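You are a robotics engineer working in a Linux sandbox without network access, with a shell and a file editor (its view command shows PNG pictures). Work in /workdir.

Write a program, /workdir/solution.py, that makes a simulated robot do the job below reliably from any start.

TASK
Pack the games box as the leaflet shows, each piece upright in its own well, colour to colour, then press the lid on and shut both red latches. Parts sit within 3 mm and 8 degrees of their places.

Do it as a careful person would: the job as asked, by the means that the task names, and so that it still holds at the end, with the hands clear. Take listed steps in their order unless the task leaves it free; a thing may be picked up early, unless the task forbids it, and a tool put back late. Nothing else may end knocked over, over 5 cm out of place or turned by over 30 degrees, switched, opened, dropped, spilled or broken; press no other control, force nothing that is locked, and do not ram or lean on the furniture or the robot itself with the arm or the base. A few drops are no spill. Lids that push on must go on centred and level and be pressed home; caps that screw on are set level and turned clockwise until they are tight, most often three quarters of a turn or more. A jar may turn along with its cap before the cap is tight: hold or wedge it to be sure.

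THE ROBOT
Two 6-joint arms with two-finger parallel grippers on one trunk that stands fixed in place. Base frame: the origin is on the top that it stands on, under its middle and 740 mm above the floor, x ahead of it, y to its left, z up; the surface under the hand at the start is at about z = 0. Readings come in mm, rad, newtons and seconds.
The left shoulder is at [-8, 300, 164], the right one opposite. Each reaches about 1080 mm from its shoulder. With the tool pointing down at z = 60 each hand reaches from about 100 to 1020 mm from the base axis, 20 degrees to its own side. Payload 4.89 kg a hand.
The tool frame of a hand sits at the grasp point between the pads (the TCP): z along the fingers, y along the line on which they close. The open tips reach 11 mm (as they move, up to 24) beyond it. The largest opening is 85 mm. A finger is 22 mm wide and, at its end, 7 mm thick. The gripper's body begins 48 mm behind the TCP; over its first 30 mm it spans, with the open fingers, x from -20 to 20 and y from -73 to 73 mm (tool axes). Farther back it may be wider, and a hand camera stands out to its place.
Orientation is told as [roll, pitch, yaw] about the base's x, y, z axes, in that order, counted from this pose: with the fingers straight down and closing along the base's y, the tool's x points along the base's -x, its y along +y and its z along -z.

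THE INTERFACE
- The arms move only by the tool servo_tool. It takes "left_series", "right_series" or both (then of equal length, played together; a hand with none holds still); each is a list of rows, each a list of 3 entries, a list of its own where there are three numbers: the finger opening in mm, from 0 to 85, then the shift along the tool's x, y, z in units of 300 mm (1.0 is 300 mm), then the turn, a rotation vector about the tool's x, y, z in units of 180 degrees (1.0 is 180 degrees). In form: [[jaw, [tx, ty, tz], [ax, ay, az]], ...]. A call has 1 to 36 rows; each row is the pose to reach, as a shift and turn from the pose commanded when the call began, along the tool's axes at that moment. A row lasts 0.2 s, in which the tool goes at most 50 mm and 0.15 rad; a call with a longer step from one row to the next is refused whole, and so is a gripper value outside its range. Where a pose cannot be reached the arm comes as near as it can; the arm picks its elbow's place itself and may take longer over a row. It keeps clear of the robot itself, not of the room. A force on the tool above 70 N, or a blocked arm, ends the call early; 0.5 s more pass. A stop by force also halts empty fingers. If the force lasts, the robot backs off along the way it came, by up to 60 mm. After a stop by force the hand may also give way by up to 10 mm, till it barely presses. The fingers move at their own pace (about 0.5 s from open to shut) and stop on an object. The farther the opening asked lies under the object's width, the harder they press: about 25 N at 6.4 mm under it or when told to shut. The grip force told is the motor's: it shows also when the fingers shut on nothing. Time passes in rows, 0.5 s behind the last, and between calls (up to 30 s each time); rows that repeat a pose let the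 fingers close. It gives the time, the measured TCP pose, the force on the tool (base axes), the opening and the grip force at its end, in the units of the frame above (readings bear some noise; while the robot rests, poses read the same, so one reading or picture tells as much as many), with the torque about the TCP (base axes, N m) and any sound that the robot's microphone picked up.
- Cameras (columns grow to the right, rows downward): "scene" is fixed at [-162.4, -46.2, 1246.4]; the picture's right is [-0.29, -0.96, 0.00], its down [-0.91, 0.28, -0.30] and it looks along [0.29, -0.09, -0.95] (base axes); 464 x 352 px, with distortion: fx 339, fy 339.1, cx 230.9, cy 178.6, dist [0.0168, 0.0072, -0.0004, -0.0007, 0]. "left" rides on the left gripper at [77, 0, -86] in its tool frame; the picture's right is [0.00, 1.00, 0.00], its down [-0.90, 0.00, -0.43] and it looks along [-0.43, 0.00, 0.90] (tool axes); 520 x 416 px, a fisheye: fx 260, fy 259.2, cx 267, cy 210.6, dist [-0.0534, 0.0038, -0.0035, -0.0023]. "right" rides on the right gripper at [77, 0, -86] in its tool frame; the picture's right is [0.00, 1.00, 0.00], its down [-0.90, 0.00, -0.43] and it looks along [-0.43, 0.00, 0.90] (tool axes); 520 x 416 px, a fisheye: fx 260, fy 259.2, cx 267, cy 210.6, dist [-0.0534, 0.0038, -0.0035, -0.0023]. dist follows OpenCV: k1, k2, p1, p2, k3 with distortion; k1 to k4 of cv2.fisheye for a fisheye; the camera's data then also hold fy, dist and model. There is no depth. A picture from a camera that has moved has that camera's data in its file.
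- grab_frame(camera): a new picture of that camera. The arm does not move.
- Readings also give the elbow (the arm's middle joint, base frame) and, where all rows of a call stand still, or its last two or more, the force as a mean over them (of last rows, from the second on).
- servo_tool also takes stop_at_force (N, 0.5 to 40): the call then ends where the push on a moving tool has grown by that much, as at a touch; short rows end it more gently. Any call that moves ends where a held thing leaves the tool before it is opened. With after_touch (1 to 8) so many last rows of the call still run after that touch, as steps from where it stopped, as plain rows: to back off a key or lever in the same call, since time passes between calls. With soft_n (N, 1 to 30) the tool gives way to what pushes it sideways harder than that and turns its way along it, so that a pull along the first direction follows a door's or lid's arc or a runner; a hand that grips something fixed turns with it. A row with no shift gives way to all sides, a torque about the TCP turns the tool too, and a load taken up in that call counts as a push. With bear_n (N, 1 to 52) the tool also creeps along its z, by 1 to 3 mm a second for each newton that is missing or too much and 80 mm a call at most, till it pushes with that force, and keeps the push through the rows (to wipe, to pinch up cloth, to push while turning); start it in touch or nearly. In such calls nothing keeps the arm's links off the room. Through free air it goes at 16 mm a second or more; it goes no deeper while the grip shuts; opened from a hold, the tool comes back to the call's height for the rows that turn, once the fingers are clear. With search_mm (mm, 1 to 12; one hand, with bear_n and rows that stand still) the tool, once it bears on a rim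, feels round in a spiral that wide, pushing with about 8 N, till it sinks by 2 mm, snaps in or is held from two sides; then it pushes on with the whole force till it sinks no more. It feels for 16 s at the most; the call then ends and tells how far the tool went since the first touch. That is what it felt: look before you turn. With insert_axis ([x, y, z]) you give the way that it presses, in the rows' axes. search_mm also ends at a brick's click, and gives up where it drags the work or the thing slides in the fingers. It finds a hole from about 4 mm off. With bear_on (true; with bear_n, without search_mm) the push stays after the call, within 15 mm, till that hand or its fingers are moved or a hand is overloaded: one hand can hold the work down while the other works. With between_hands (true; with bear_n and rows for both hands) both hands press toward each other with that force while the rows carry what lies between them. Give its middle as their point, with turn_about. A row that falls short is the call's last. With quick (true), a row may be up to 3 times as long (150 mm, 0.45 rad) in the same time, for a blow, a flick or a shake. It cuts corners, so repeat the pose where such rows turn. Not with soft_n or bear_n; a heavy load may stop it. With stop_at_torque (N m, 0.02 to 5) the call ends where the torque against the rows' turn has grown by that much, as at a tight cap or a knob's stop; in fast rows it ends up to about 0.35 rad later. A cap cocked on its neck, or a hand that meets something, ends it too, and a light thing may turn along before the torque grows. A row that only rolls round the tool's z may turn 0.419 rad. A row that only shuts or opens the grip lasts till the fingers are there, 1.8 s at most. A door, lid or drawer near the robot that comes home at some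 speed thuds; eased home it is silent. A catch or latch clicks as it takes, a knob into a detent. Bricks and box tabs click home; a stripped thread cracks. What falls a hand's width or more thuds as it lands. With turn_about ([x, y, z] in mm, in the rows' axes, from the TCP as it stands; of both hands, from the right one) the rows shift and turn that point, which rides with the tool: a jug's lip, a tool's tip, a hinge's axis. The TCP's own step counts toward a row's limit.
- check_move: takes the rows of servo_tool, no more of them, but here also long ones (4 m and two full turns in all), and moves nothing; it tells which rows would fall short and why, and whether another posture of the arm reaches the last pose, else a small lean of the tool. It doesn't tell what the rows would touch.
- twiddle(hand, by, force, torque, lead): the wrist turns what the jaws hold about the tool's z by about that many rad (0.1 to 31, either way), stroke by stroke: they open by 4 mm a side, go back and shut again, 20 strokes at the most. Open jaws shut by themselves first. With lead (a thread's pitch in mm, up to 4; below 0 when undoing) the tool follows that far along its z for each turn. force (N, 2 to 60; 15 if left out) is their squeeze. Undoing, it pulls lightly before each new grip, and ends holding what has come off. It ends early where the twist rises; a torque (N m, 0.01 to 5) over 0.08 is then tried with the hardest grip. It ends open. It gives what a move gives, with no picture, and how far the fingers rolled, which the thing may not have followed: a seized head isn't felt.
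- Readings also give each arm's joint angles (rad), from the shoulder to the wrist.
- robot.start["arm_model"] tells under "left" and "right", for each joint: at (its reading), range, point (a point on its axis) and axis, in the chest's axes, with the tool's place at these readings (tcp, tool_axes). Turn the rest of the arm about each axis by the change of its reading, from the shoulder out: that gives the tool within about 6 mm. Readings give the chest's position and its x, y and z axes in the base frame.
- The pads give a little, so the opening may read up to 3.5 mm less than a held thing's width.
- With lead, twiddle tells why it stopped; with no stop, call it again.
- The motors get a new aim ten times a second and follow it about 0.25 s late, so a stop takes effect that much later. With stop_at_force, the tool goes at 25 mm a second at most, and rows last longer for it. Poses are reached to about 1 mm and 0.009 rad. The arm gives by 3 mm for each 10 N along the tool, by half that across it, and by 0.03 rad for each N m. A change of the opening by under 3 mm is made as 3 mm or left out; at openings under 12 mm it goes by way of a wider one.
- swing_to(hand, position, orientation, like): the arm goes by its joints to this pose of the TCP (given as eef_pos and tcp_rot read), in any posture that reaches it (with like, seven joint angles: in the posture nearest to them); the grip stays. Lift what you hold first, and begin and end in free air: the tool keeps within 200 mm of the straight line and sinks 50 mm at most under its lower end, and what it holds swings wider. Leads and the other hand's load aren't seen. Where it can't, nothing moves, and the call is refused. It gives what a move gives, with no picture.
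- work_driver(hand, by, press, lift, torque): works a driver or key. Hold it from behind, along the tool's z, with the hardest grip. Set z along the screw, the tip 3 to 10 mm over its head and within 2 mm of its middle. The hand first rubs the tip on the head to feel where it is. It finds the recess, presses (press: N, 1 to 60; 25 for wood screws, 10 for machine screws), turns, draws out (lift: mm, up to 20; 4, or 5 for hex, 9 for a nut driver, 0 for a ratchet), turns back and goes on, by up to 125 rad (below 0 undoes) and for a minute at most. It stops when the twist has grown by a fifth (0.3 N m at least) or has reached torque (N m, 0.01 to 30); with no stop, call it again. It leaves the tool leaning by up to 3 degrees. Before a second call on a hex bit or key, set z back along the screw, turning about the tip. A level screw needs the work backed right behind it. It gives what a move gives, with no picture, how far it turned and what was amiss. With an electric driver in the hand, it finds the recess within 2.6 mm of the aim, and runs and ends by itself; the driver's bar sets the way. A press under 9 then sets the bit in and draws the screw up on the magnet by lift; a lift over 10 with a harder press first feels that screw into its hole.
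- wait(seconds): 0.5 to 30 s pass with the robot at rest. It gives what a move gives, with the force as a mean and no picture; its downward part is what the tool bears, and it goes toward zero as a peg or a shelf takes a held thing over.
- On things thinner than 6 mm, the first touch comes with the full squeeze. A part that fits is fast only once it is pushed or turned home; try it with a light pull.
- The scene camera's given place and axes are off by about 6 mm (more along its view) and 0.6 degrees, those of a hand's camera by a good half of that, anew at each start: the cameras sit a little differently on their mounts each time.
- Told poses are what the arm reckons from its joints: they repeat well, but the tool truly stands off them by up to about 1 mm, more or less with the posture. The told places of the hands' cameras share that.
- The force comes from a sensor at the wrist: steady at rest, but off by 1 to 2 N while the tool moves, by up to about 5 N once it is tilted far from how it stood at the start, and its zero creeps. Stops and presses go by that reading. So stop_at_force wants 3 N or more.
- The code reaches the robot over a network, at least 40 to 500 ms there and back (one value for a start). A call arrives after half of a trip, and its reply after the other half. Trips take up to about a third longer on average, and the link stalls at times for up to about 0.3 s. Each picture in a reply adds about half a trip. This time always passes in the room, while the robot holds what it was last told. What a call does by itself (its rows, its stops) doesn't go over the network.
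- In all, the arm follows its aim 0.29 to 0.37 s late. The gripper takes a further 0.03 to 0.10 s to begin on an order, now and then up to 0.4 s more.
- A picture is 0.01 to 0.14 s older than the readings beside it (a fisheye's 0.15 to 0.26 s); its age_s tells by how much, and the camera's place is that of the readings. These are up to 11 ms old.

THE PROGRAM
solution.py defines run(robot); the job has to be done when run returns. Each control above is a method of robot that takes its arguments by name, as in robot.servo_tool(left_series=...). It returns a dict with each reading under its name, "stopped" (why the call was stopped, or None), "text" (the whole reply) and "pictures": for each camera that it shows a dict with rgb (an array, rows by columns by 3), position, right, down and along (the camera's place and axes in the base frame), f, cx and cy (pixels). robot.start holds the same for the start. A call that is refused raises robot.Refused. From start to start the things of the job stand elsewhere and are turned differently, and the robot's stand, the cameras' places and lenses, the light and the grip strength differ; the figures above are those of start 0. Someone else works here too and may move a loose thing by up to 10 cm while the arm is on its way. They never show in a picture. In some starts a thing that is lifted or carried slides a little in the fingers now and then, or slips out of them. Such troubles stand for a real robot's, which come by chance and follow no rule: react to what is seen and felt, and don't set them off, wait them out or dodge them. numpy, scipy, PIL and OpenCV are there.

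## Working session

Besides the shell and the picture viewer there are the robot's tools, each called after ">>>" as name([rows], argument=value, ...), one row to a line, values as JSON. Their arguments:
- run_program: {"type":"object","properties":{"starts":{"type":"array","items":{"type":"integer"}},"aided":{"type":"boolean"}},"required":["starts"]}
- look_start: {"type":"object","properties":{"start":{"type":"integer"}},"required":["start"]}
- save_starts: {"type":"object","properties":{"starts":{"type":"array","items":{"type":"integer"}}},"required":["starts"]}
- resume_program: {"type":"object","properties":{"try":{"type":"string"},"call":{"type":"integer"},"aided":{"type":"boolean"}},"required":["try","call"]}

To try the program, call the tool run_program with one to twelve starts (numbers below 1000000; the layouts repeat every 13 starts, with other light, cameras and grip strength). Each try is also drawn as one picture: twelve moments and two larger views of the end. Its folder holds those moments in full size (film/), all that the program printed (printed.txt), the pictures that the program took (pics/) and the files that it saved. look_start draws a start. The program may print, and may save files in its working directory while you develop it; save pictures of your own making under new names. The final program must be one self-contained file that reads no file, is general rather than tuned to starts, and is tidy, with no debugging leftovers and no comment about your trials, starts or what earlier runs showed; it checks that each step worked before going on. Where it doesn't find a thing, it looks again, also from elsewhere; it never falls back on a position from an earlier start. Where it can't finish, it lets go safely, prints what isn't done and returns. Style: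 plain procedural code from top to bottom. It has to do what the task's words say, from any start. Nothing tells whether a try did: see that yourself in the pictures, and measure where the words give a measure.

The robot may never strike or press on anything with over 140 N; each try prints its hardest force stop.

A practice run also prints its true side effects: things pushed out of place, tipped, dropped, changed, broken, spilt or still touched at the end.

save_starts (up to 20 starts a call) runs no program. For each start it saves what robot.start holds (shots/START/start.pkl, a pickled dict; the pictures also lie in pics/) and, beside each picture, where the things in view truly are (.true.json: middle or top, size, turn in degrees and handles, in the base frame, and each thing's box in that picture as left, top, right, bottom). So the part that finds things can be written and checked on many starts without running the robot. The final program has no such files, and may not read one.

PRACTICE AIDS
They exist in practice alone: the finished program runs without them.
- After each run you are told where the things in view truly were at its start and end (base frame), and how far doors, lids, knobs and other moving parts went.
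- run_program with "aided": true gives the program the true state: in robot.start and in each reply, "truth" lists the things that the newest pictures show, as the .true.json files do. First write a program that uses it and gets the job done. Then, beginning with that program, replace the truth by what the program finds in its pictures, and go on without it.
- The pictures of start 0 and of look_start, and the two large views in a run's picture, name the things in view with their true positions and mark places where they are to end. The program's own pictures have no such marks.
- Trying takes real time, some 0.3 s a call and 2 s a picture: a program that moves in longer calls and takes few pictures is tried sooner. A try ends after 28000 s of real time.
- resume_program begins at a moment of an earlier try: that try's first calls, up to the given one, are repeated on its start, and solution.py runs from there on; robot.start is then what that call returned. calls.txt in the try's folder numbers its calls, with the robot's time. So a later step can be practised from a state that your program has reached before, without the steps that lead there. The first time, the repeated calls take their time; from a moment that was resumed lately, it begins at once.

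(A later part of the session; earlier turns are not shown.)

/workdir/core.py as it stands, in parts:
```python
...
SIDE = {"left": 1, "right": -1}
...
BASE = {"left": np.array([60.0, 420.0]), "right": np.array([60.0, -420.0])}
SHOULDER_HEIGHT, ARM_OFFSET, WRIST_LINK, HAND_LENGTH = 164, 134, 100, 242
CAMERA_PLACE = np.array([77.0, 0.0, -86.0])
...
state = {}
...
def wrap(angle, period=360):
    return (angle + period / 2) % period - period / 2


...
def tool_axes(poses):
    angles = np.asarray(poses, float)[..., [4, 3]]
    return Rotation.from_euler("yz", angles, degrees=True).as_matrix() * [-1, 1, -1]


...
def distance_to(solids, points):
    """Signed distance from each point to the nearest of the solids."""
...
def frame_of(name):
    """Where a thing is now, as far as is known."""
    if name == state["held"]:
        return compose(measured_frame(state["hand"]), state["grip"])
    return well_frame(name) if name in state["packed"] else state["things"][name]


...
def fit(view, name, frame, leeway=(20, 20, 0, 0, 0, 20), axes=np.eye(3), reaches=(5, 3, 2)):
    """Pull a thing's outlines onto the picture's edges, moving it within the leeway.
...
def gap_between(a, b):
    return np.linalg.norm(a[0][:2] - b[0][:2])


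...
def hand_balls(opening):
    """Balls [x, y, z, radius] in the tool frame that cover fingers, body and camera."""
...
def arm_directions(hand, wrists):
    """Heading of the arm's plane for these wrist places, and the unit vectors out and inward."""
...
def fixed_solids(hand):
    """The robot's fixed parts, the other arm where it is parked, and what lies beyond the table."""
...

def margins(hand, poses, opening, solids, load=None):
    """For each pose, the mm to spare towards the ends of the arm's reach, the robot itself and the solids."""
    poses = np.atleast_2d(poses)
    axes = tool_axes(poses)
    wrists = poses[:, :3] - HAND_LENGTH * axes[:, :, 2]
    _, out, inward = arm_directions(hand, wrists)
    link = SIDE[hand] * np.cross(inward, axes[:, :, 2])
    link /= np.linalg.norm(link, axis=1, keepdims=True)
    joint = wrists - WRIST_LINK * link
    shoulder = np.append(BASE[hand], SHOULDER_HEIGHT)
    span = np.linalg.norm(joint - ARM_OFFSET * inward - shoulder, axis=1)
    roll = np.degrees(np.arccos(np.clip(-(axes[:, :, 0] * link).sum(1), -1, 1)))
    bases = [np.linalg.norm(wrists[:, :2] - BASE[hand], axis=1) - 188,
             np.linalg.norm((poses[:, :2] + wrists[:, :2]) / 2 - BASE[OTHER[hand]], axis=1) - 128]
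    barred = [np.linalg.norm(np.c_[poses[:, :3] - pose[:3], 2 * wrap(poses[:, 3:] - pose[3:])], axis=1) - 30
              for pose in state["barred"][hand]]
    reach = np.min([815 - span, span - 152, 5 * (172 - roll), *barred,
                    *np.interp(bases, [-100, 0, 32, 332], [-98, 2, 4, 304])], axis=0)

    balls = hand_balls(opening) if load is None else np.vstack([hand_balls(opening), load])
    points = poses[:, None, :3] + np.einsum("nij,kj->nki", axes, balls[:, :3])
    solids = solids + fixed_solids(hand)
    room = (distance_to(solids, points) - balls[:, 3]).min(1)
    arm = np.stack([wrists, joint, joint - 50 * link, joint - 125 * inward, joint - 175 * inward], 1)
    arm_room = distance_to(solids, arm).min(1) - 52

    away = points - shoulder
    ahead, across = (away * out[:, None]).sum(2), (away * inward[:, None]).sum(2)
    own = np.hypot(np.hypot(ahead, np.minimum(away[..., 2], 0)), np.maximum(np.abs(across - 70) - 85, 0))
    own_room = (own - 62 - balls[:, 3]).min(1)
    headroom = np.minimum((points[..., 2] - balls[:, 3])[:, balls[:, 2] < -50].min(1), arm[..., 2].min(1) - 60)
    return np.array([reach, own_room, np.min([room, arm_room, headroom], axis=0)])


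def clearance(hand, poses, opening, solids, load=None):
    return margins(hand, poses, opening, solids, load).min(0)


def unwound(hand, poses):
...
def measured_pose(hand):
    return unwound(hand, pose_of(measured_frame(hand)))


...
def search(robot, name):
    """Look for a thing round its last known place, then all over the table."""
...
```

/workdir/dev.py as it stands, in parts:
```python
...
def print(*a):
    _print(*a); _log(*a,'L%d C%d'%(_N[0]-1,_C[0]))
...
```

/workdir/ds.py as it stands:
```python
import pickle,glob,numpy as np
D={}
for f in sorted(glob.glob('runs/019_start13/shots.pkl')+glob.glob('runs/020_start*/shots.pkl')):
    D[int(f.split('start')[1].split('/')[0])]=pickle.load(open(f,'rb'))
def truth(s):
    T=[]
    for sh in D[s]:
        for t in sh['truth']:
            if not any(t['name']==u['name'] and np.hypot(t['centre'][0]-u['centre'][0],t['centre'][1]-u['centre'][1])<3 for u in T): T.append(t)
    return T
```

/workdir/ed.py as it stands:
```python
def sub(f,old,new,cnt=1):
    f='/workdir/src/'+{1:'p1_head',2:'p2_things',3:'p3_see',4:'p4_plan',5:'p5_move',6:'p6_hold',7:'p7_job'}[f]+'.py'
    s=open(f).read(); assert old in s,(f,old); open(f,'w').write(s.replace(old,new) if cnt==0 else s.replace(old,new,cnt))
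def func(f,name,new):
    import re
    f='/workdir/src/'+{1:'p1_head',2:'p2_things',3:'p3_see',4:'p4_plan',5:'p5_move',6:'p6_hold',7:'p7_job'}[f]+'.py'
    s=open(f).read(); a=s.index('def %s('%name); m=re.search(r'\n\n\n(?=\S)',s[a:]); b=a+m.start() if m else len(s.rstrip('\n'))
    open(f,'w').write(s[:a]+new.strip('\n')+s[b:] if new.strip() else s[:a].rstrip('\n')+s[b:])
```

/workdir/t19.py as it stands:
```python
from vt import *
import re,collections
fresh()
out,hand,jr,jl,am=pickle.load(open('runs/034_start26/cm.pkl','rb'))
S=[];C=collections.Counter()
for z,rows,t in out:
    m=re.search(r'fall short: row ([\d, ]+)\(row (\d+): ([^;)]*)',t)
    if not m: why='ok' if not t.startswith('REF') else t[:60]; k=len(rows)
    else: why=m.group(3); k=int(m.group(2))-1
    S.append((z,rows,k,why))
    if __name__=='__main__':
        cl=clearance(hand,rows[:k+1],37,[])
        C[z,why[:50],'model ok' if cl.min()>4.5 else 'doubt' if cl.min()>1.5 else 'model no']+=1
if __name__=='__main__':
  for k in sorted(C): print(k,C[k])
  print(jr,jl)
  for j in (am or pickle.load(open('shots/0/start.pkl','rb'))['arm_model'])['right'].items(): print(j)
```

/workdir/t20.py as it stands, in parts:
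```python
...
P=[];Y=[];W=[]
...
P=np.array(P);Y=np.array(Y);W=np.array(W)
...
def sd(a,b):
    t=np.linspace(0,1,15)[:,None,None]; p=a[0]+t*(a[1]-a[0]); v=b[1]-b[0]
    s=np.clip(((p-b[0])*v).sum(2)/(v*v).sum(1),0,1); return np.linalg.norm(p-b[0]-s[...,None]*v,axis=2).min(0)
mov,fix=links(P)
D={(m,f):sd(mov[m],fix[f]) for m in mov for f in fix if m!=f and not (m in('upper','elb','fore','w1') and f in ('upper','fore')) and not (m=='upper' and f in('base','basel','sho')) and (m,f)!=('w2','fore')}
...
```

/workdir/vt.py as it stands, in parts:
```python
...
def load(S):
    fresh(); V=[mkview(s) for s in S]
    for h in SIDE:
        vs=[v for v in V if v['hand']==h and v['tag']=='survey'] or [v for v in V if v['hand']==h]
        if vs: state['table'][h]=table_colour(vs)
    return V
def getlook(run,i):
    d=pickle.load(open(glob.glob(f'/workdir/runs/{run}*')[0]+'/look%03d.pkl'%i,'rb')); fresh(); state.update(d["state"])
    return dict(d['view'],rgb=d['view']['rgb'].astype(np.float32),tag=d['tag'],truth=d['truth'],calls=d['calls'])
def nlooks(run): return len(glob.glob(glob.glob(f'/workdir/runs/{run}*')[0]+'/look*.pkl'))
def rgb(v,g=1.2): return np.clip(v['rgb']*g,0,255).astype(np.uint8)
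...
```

```bash
cd /workdir && cat > t21.py <<'E'
from t20 import *
import itertools
M=margins(hand,P,37,[]); cl=M.min(0)
ax=tool_axes(P); wr=P[:,:3]-242*ax[:,:,2]; h,out,inw=arm_directions(hand,wr); B=np.append(BASE[hand],164)
near=(np.linalg.norm(P[:,:2]-BASE[hand],axis=1)<330)&(np.linalg.norm(wr[:,:2],axis=1)>170)&(np.linalg.norm(P[:,:2],axis=1)>150)
bad=near&(Y==1)&(W=='the r'); good=near&(Y==0); print(bad.sum(),good.sum())
F={}
for x,y,z in [(0,0,z) for z in (0,-30,-60,-90,-120,-150,-180,-210,-242)]+[(77,0,-86),(40,0,-90),(0,50,-70)]:
    for name,(s0,s1,z0,z1) in dict(b=(0,0,-164,0),bl=(0,0,-164,-100),s=(0,138,0,0),s2=(0,170,0,0),s3=(0,200,0,0),p=(138,138,0,0),p2=(180,180,0,0)).items():
        d=[sd((P[:,:3]+ax@np.array([x,s*y,z],float),)*2,(B+s0*inw+[0,0,z0],B+s1*inw+[0,0,z1+.01])) for s in (-1,1)]
        F[x,y,z,name]=np.minimum(*d)
    F[x,y,z,'up']=np.minimum(*[sd((P[:,:3]+ax@np.array([x,s*y,z],float),)*2,fix['upper']) for s in (-1,1)])
for k in D:
    if k[0] in('w1','w2','fore') and k[1] in('base','sho','upper','basel'): F[k]=D[k]
left=bad.copy(); free=good.copy()
for it in range(10):
    c=[]
    for k in F:
        fs=np.sort(F[k][free]); ls=np.sort(F[k][left])
        sc=np.arange(1,len(ls)+1)-0.25*np.searchsorted(fs,ls+.5); i=sc.argmax(); c.append((sc[i],str(k),k,ls[i]+.5))
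    _,_,k,R=max(c); print(k,round(R),(F[k][left]<R).sum(),(F[k][free]<R).sum()); left&=~(F[k]<R); free&=~(F[k]<R)
    if not left.any(): break
print(left.sum())
# mast
bad=(Y==1)&(W=='the r')&~near&(np.linalg.norm(P[:,:2]-BASE['left'],axis=1)>260); good=(Y==0)
F={}
for mx,my,z1 in itertools.product((-200,-160,-120,-80,-40,-10,20),(-46,0),(60,120,200,400,1200)):
    for m in ('fore','w1','w2','w3','hand','fing','side','cam','upper','elb'):
        F[m,mx,my,z1]=sd(mov[m],(np.array([mx,my,0.])+0*wr,np.array([mx,my,z1])+0*wr))
left=bad.copy(); free=good.copy(); print(left.sum())
for it in range(8):
    c=[]
    for k in F:
        fs=np.sort(F[k][free]); ls=np.sort(F[k][left])
        sc=np.arange(1,len(ls)+1)-0.25*np.searchsorted(fs,ls+.5); i=sc.argmax(); c.append((sc[i],str(k),k,ls[i]+.5))
    _,_,k,R=max(c); print(k,round(R),(F[k][left]<R).sum(),(F[k][free]<R).sum()); left&=~(F[k]<R); free&=~(F[k]<R)
    if not left.any(): break
E
python t21.py
```

```text
191 4860
(0, 0, -120, 's') 176 118 159
('w1', 'sho') 154 48 10
(0, 0, 0, 's') 116 14 13
(0, 0, 0, 'b') 131 7 4
('w1', 'base') 138 2 1
(77, 0, -86, 'up') 94 1 0
(77, 0, -86, 'up') 109 1 12
0
211
('hand', -40, 0, 400) 110 124 200
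('w2', -40, 0, 400) 57 33 23
('hand', 20, 0, 60) 94 23 23
('w2', -80, 0, 1200) 33 4 2
('fore', -40, 0, 400) 35 3 0
('fing', 20, 0, 60) 55 3 3
('w3', -40, 0, 200) 77 2 0
('fing', -40, 0, 60) 93 1 0
```

```bash
cd /workdir && python - <<'E'
from ed import *
func(4,'margins','''
def margins(hand, poses, opening, solids, load=None):
    """For each pose, the mm to spare towards the ends of the arm's reach, the robot itself and the solids."""
    poses = np.atleast_2d(poses)
    axes = tool_axes(poses)
    tips, palms, wrists = (poses[:, :3] - back * axes[:, :, 2] for back in (0, HAND_LENGTH / 2, HAND_LENGTH))
    _, out, inward = arm_directions(hand, wrists)
    link = SIDE[hand] * np.cross(inward, axes[:, :, 2])
    link /= np.linalg.norm(link, axis=1, keepdims=True)
    joint = wrists - WRIST_LINK * link
    arm = np.stack([wrists, joint, joint - 50 * link, joint - 125 * inward, joint - 175 * inward], 1)
    balls = hand_balls(opening) if load is None else np.vstack([hand_balls(opening), load])
    points = tips[:, None] + np.einsum("nij,kj->nki", axes, balls[:, :3])

    shoulder = np.append(BASE[hand], SHOULDER_HEIGHT)
    span = np.linalg.norm(joint - ARM_OFFSET * inward - shoulder, axis=1)
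    roll = np.degrees(np.arccos(np.clip(-(axes[:, :, 0] * link).sum(1), -1, 1)))
    barred = [np.linalg.norm(np.c_[tips - pose[:3], 2 * wrap(poses[:, 3:] - pose[3:])], axis=1) - 30
              for pose in state["barred"][hand]]
    reach = np.min([815 - span, span - 152, np.linalg.norm(wrists[:, :2] - BASE[hand], axis=1) - 160,
                    5 * (172 - roll), *barred], axis=0)

    def from_shoulder(places, upper_arm):
        away = places - shoulder
        ahead, across = (away * out[:, None]).sum(2), (away * inward[:, None]).sum(2)
        above = away[..., 2].clip(max=0 if upper_arm else None)
        return np.sqrt(ahead ** 2 + above ** 2 + (across - across.clip(0, ARM_OFFSET + 4 + 16 * upper_arm)) ** 2)

    bodies = [from_shoulder(np.stack([tips, palms, joint, arm[:, 3]], 1), False) - [116, 176, 154, 154],
              from_shoulder(points, True) - 64 - balls[:, 3],
              *(np.linalg.norm(np.stack([tips, palms], 1)[..., :2] - base, axis=2) - [131, 145] for base in BASE.values()),
              np.linalg.norm(np.stack([palms, wrists], 1)[..., :2] - MAST, axis=2) - [105, 90]]

    solids = solids + fixed_solids(hand)
    rooms = [distance_to(solids, points) - balls[:, 3], distance_to(solids, arm) - 52, arm[..., 2] - 60,
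             (points[..., 2] - balls[:, 3])[:, balls[:, 2] < -50]]
    return np.array([reach, np.hstack(bodies).min(1), np.hstack(rooms).min(1)])
''')
sub(1,'SHOULDER_HEIGHT, ARM_OFFSET','MAST = np.array([-40.0, 0.0])\nSHOULDER_HEIGHT, ARM_OFFSET')
E
cat > t21.py <<'E'
from t20 import *
M=margins(hand,P,37,[]); cl=M.min(0)
for t in (0,1.5,5,10): print(t,'false ok',((Y==1)&(cl>t)).sum(),'false no',((Y==0)&(cl<t)).sum(),(Y==0).sum())
for i in np.nonzero((Y==1)&(cl>1.5))[0]: print(P[i].round(),W[i],M[:,i])
import re
out,ja=pickle.load(open('runs/027_start14/cm.pkl','rb')); n=0
for z,rows,t in out:
    m=re.search(r'fall short: row ([\d, ]+)\(row (\d+): ([^;)]*)',t)
    if m and 'meet' in m[3]:
        k=int(m[2]); M=margins('left',rows[:k],37,[]).min(1); n+=1
        if M.min()>1.5: print('L',rows[k-1].round(),m[3],M)
print(n)
E
python t21.py;  python t11.py 2>&1 | cut -c1-420
```

```text
0 false ok 25 false no 1674 14400
1.5 false ok 21 false no 1809 14400
5 false ok 18 false no 2137 14400
10 false ok 13 false no 2720 14400
[ 169. -220.   60.   24.    0.] the r [ 9.65  7.65 57.7 ]
[ 128. -303.   60.  120.   60.] the r [70.1   4.19  9.91]
[ 72. -28.  47. -49.  43.] the r [19.66 17.66  2.37]
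[-94. 183. 354. -63.  12.] the r [94.62 53.62 21.38]
[-62. 262. 150. 176.  45.] the r [145.04  68.77  76.51]
[ -3. 147.  60. -22. -45.] the r [216.38  78.22  52.14]
[-24. 267. 125.   8. -40.] the r [203.37  43.32  49.7 ]
[-123.  256.  152.  -18.  -21.] the r [132.8  114.53 108.07]
[-173.  333.   40.  261.   12.] the r [ 48.11 117.2   86.47]
[  8.  86.  47. 212. -43.] the r [103.47  70.17   7.22]
[359. 252.  40. 140.  60.] the o [90.85 95.48  9.72]
[-52. 184. 152. 167.  58.] the r [161.49 129.81 124.95]
[249. 499. 115.  82. -45.] the o [129.06  31.41   8.25]
[-93. 167. 354.  28.   0.] the r [160.72  69.96  57.09]
[ -8. 198.  76. 177.  40.] the r [251.26 101.33  46.81]
[-103.  299.  220.  232.   43.] the r [168.09  72.23  42.34]
[-171.  319.  220.  218.   22.] the r [125.46 121.56 122.42]
[ 80.  -2.  40. -34.  45.] the r [94.81 92.19  2.22]
[-84. 202. 115. 169.  30.] the r [202.75 130.29  80.49]
[-136.  282.  150.  -23.  -22.] the r [ 96.81 108.34  94.07]
[ 17.  94. 354. 163.  29.] the r [196.36   5.74  14.57]
L [ 252. -352.   85.   22.  -12.] the arm would meet the other arm [87.07 33.23  3.8 ]
L [ 211. -372.   60.   20.   12.] the arm would meet the other arm [91.1  27.57  1.61]
L [-35.  85. 211.  61.  11.] the arm would meet the robot's body [123.54   1.76   2.51]
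L [ 83. 240.  60. -48.  22.] the arm would meet the robot's body [52.83  2.9  58.5 ]
L [ -18.  248.  181. -226.  -12.] the arm would meet the robot's body [42.15  2.94 77.95]
L [170. 229.  85.  -7.   0.] the arm would meet the robot's body [27.6   4.36 79.24]
L [174. 297. 211. 158. -12.] the arm would meet the robot's body [52.6  12.36 85.75]
L [-37. 219.  60. -99.   0.] the arm would meet the robot's body [ 7.01  3.8  40.81]
328
0 10 ins:R 91/28/21/5 fir:R30 5/14/13/6 sec:R 24/21/18/7 pur:L-12 7/7/7/6 ora:L 27/31/32/6 blu:L 47/22/28/7 gre:L 54/22/28/6 yel:L 12/22/26/6 red:L 13/13/13/7 sha:L 45/28/27/6 tim:L 24/25/29/7 car:L 40/24/28/5 lid:Lo15 16/34/12/6 | latch [(78, 'l'), (23, 'r')]
1 10 ins:R 85/28/21/5 fir:R 41/34/18/7 sec:L-12 3/3/3/7 pur:L 31/31/31/6 ora:L 19/31/32/6 blu:L 66/22/28/7 gre:L 24/22/20/6 yel:L 25/22/28/6 red:L 14/22/16/7 sha:L 38/28/27/6 tim:L 57/25/19/7 car:L 22/19/22/5 lid:L 11/41/17/5 | latch [(-13, 'l'), (72, 'l')]
2 12 ins:R 63/28/2/5 fir:R 17/26/18/7 sec:L 13/13/13/7 pur:L 33/31/32/6 ora:L 22/31/32/6 blu:L 11/11/11/7 gre:L 42/22/28/6 yel:L-12 18/18/15/6 red:L 61/15/28/7 sha:R-12 13/20/20/6 tim:R 10/21/22/7 car:R 35/24/27/5 lid:L8 27/61/6/6 | latch [(48, 'r'), (78, 'l')]
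3 12 ins:R 91/28/21/5 fir:R 39/34/18/7 sec:Lo5 14/12/12/7 pur:L22 36/23/26/7 ora:R 16/18/18/6 blu:L 19/22/23/7 gre:L 19/22/28/6 yel:L 30/22/28/6 red:L 11/11/11/6 sha:L 40/13/27/6 tim:L 29/25/29/7 car:LE-12 14/10/10/6 lid:Lo15 11/44/8/6 | latch [(20, 'l'), (78, 'l')]
4 10 ins:R 84/28/18/5 fir:L 14/30/18/7 sec:R 30/38/18/7 pur:R12 13/18/18/7 ora:R 15/31/32/6 blu:R 18/22/7/7 gre:R-12 17/7/14/6 yel:R 20/22/28/6 red:R 40/22/28/7 sha:R 54/28/27/6 tim:R 15/22/19/7 car:R12 11/16/15/6 lid:Lo15 17/66/13/6 | latch [(15, 'l'), (78, 'l')]
5 10 ins:R 65/28/21/5 fir:R 52/34/18/7 sec:R 30/34/18/7 pur:R 55/31/32/6 ora:R 17/24/20/6 blu:R-12 16/17/17/7 gre:R-12 20/22/23/6 yel:R 15/15/15/6 red:R 21/22/28/7 sha:R 73/28/27/6 tim:R-12 27/17/0/7 car:Ro-3E 12/28/1/6 lid:Lo15 14/67/12/6 | latch [(58, 'r'), (78, 'l')]
6 10 ins:R 87/28/21/5 fir:R 57/34/18/7 sec:R12 11/15/14/7 pur:R12 20/19/32/7 ora:R-12 18/17/16/6 blu:R 40/22/28/7 gre:R 35/22/28/6 yel:R 32/22/28/6 red:R 32/22/28/7 sha:R 50/28/27/6 tim:R 33/25/29/7 car:R 90/24/28/5 lid:R 21/17/-6/5 | latch [(-34, 'r'), (11, 'r')]
7 9 ins:R 91/28/21/5 fir:R 43/34/18/7 sec:R 31/34/18/7 pur:R 20/31/28/6 ora:R 42/31/32/6 blu:R 15/22/28/7 gre:R-12 16/20/19/6 yel:R 45/22/28/6 red:R 26/22/28/7 sha:R12 18/22/21/6 tim:R 84/23/29/7 car:R 91/24/28/5 lid:L 13/66/17/5 | latch [(-7, 'l'), (26, 'r')]
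8 11 ins:R 91/28/21/5 fir:R 9/19/18/7 sec:Ro11 5/19/-3/7 pur:R 15/31/32/6 ora:R 19/31/32/6 blu:R 38/22/28/7 gre:L-12 8/8/8/6 yel:L 13/13/13/6 red:L 22/22/22/7 sha:R 9/9/9/6 tim:R 12/22/22/7 car:R 9/24/27/5 lid:R 55/41/9/5 | latch [(38, 'r'), (-28, 'r')]
9 10 ins:R 91/28/21/5 fir:R 25/34/18/7 sec:Lo-5 10/10/10/7 pur:L 38/31/32/6 ora:L 34/31/32/6 blu:L 13/22/27/7 gre:L 30/22/28/6 yel:L 13/22/26/6 red:L 67/22/28/7 sha:L 11/18/21/6 tim:L 16/25/29/7 car:L 46/24/27/5 lid:Lo15 14/41/17/6 | latch [(71, 'r'), (78, 'l')]
11 9 ins:R 71/28/21/5 fir:R 12/25/18/7 sec:R 18/34/18/7 pur:R 18/31/32/6 ora:R 17/31/32/6 blu:R12 47/22/24/6 gre:R 27/22/28/6 yel:R 18/22/28/6 red:R 28/22/28/7 sha:R 80/28/27/6 tim:R22 13/20/18/6 car:R 15/24/28/5 lid:L 25/73/18/5 | latch [(22, 'l'), (78, 'l')]
12 10 ins:R 88/28/17/5 fir:R 31/34/18/7 sec:R12 16/27/28/7 pur:R-12 11/27/27/6 ora:R 16/31/32/6 blu:R 17/22/28/6 !!no room to take the green pawn yel:R12 20/22/28/7 red:R 20/22/28/7 sha:R 15/28/27/6 tim:R12 13/13/13/6 car:R 25/24/14/5 lid:L8 26/51/7/6 | latch [(78, 'r'), (78, 'l')]
```

```bash
cd /workdir && grep -B1 -A3 "green" runs/029_start38/log.txt | tail -6| cut -c1-150; grep "take second" runs/029_start27/log.txt; cat > t18.py <<'E'
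from vt import *
v=getlook('029_start32',59); print([t for t in v['truth'] if 'lid' in t['name']], measured_pose('left'))
for i in range(nlooks('029_start27')):
    v=getlook('029_start27',i)
    if state['held']=='second die':
        f,s,e=fit(v,'insert',frame_of('insert')); print(i,s,len(e[0]),f[0]-frame_of('insert')[0],measured_pose(v['hand'])); last=v
cv2.imwrite('v/a.png',cv2.resize(rgb(last),None,fx=1.3,fy=1.3)[...,::-1])
# fit statistics over all hover looks
for r in sorted(glob.glob('runs/029*')):
    r=r[5:]; o=[]
    for i in range(nlooks(r)):
        v=getlook(r,i)
        if v['tag'].startswith('grip_seen<pack_piece'):
            f,s,e=fit(v,'insert',frame_of('insert')); o.append('%.2f/%d/%.1f'%(s,len(e[0]),gap_between(f,frame_of('insert'))))
    print(r[-2:],*o)
E
python t18.py
```

```text
--
  420 Setback: the left arm cannot go that way L32 C239
  444 take green pawn left [ 166.3 -366.3   42.  -164.8  -21.8] w14.0 dx9.8 L33 C254
  459 lower 8.5 at [ 226.9  102.1   49.9 -149.3  -22. ] miss [-0.1  0.3] L34
  488 take yellow pawn left [ 113.7 -209.4   39.7 -149.9   -0.2] w14.0 dx0.7 L36 C284
  509 lower -0.6 at [220.7 142.9  47.7 165.7   0. ] miss [-0.1  0.2] L37
  229 take second die right [  87.  -290.5   39.5  112.9   30.2] w22.0 dx-15.3 L19 C134
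  275 take second die right [  84.7 -285.6   38.5  113.2   30. ] w22.0 dx-9.6 L21 C163
  317 take second die right [  84.3 -285.5   39.2  113.5   29.9] w22.0 dx-9.9 L23 C192
  355 take second die right [  84.8 -284.4   39.9  114.4   29.7] w22.0 dx-10.0 L25 C217
[{'name': 'games box lid', 'centre': [303.0, 181.0, 83.0], 'size': [268.0, 192.0, 19.0], 'yaw': 0.0, 'tilt': 8, 'foot_top_z': [53.0, 113.0]}] [ 302.44  181.31  109.81 -179.68    7.68]
20 0.5239852398523985 271 [0.19 0.56 0.  ] [299.35 101.09 104.04 189.37  29.91]
22 0.5183946488294314 299 [0.49 0.49 0.  ] [293.46  99.58 101.43 189.4   30.08]
24 0.5422535211267606 284 [0.12 0.7  0.  ] [293.63  99.98 102.32 189.34  30.08]
26 0.548951048951049 286 [0.37 0.64 0.  ] [293.82  99.28 104.33 189.4   30.2 ]
26 0.91/804/0.4 0.98/822/0.4
27 1.00/829/0.4 0.52/271/0.6 0.52/299/0.7 0.54/284/0.7 0.55/286/0.7
28 0.98/797/0.6 0.98/792/0.6 0.97/784/0.2 0.95/733/0.1 0.96/688/0.1 0.97/630/0.2 0.99/617/0.2 0.97/515/0.1 0.93/437/0.6 0.90/368/0.9 0.92/275/0.8
29 0.98/813/0.1 1.00/832/0.3 0.98/693/0.3 0.95/771/0.7 0.98/653/0.7 0.98/639/0.3 0.98/581/0.5 0.98/531/0.3 0.97/448/0.0 0.98/364/0.2 0.97/260/0.7
30 0.99/800/0.2 0.99/823/0.2 0.98/689/0.4 0.95/770/0.3 0.96/646/0.4 0.96/660/0.0 0.96/580/0.3 0.96/475/0.4 0.96/448/0.3 0.93/357/0.3 0.91/221/0.5
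31 1.00/837/0.3 0.98/848/0.5 0.98/819/0.2 0.97/777/0.7 1.00/661/0.7
32 0.99/835/0.1 0.99/848/0.1 0.99/858/0.3 1.00/860/0.2 0.99/667/0.1 0.99/658/0.3 0.97/600/0.3 0.98/485/0.2 0.93/432/0.2 0.97/367/0.1 0.97/273/0.5
33 0.96/829/0.3 0.92/839/0.1 0.93/848/0.1 0.97/794/0.4 0.98/667/0.2 0.98/567/0.4 0.97/595/0.1 0.95/481/0.2 0.96/423/0.2 0.96/366/0.3 0.96/275/0.2
34 1.00/821/0.2 0.98/722/0.3 0.98/810/0.2 0.96/759/0.1 0.98/680/0.1
35 0.99/798/0.5 0.98/744/0.3 0.98/802/0.1 0.98/756/0.3 0.97/644/0.2 0.97/628/0.5 0.98/562/0.1 0.98/470/0.3 0.95/420/0.2 0.96/362/0.4 0.91/275/0.2
36 0.99/830/0.3 1.00/828/0.7 0.99/819/0.5 0.97/845/0.1 0.98/568/0.1 0.99/641/0.3 0.98/580/0.0 0.97/480/0.1 0.97/423/0.5 0.93/353/0.3 0.94/287/0.7
38 0.98/816/0.3 0.99/852/0.5 0.99/847/0.3 0.97/800/0.5 0.97/710/0.6 0.97/693/0.2 0.97/585/0.4 0.97/473/0.2 0.96/446/0.3 0.93/368/0.1 0.97/260/0.5
```

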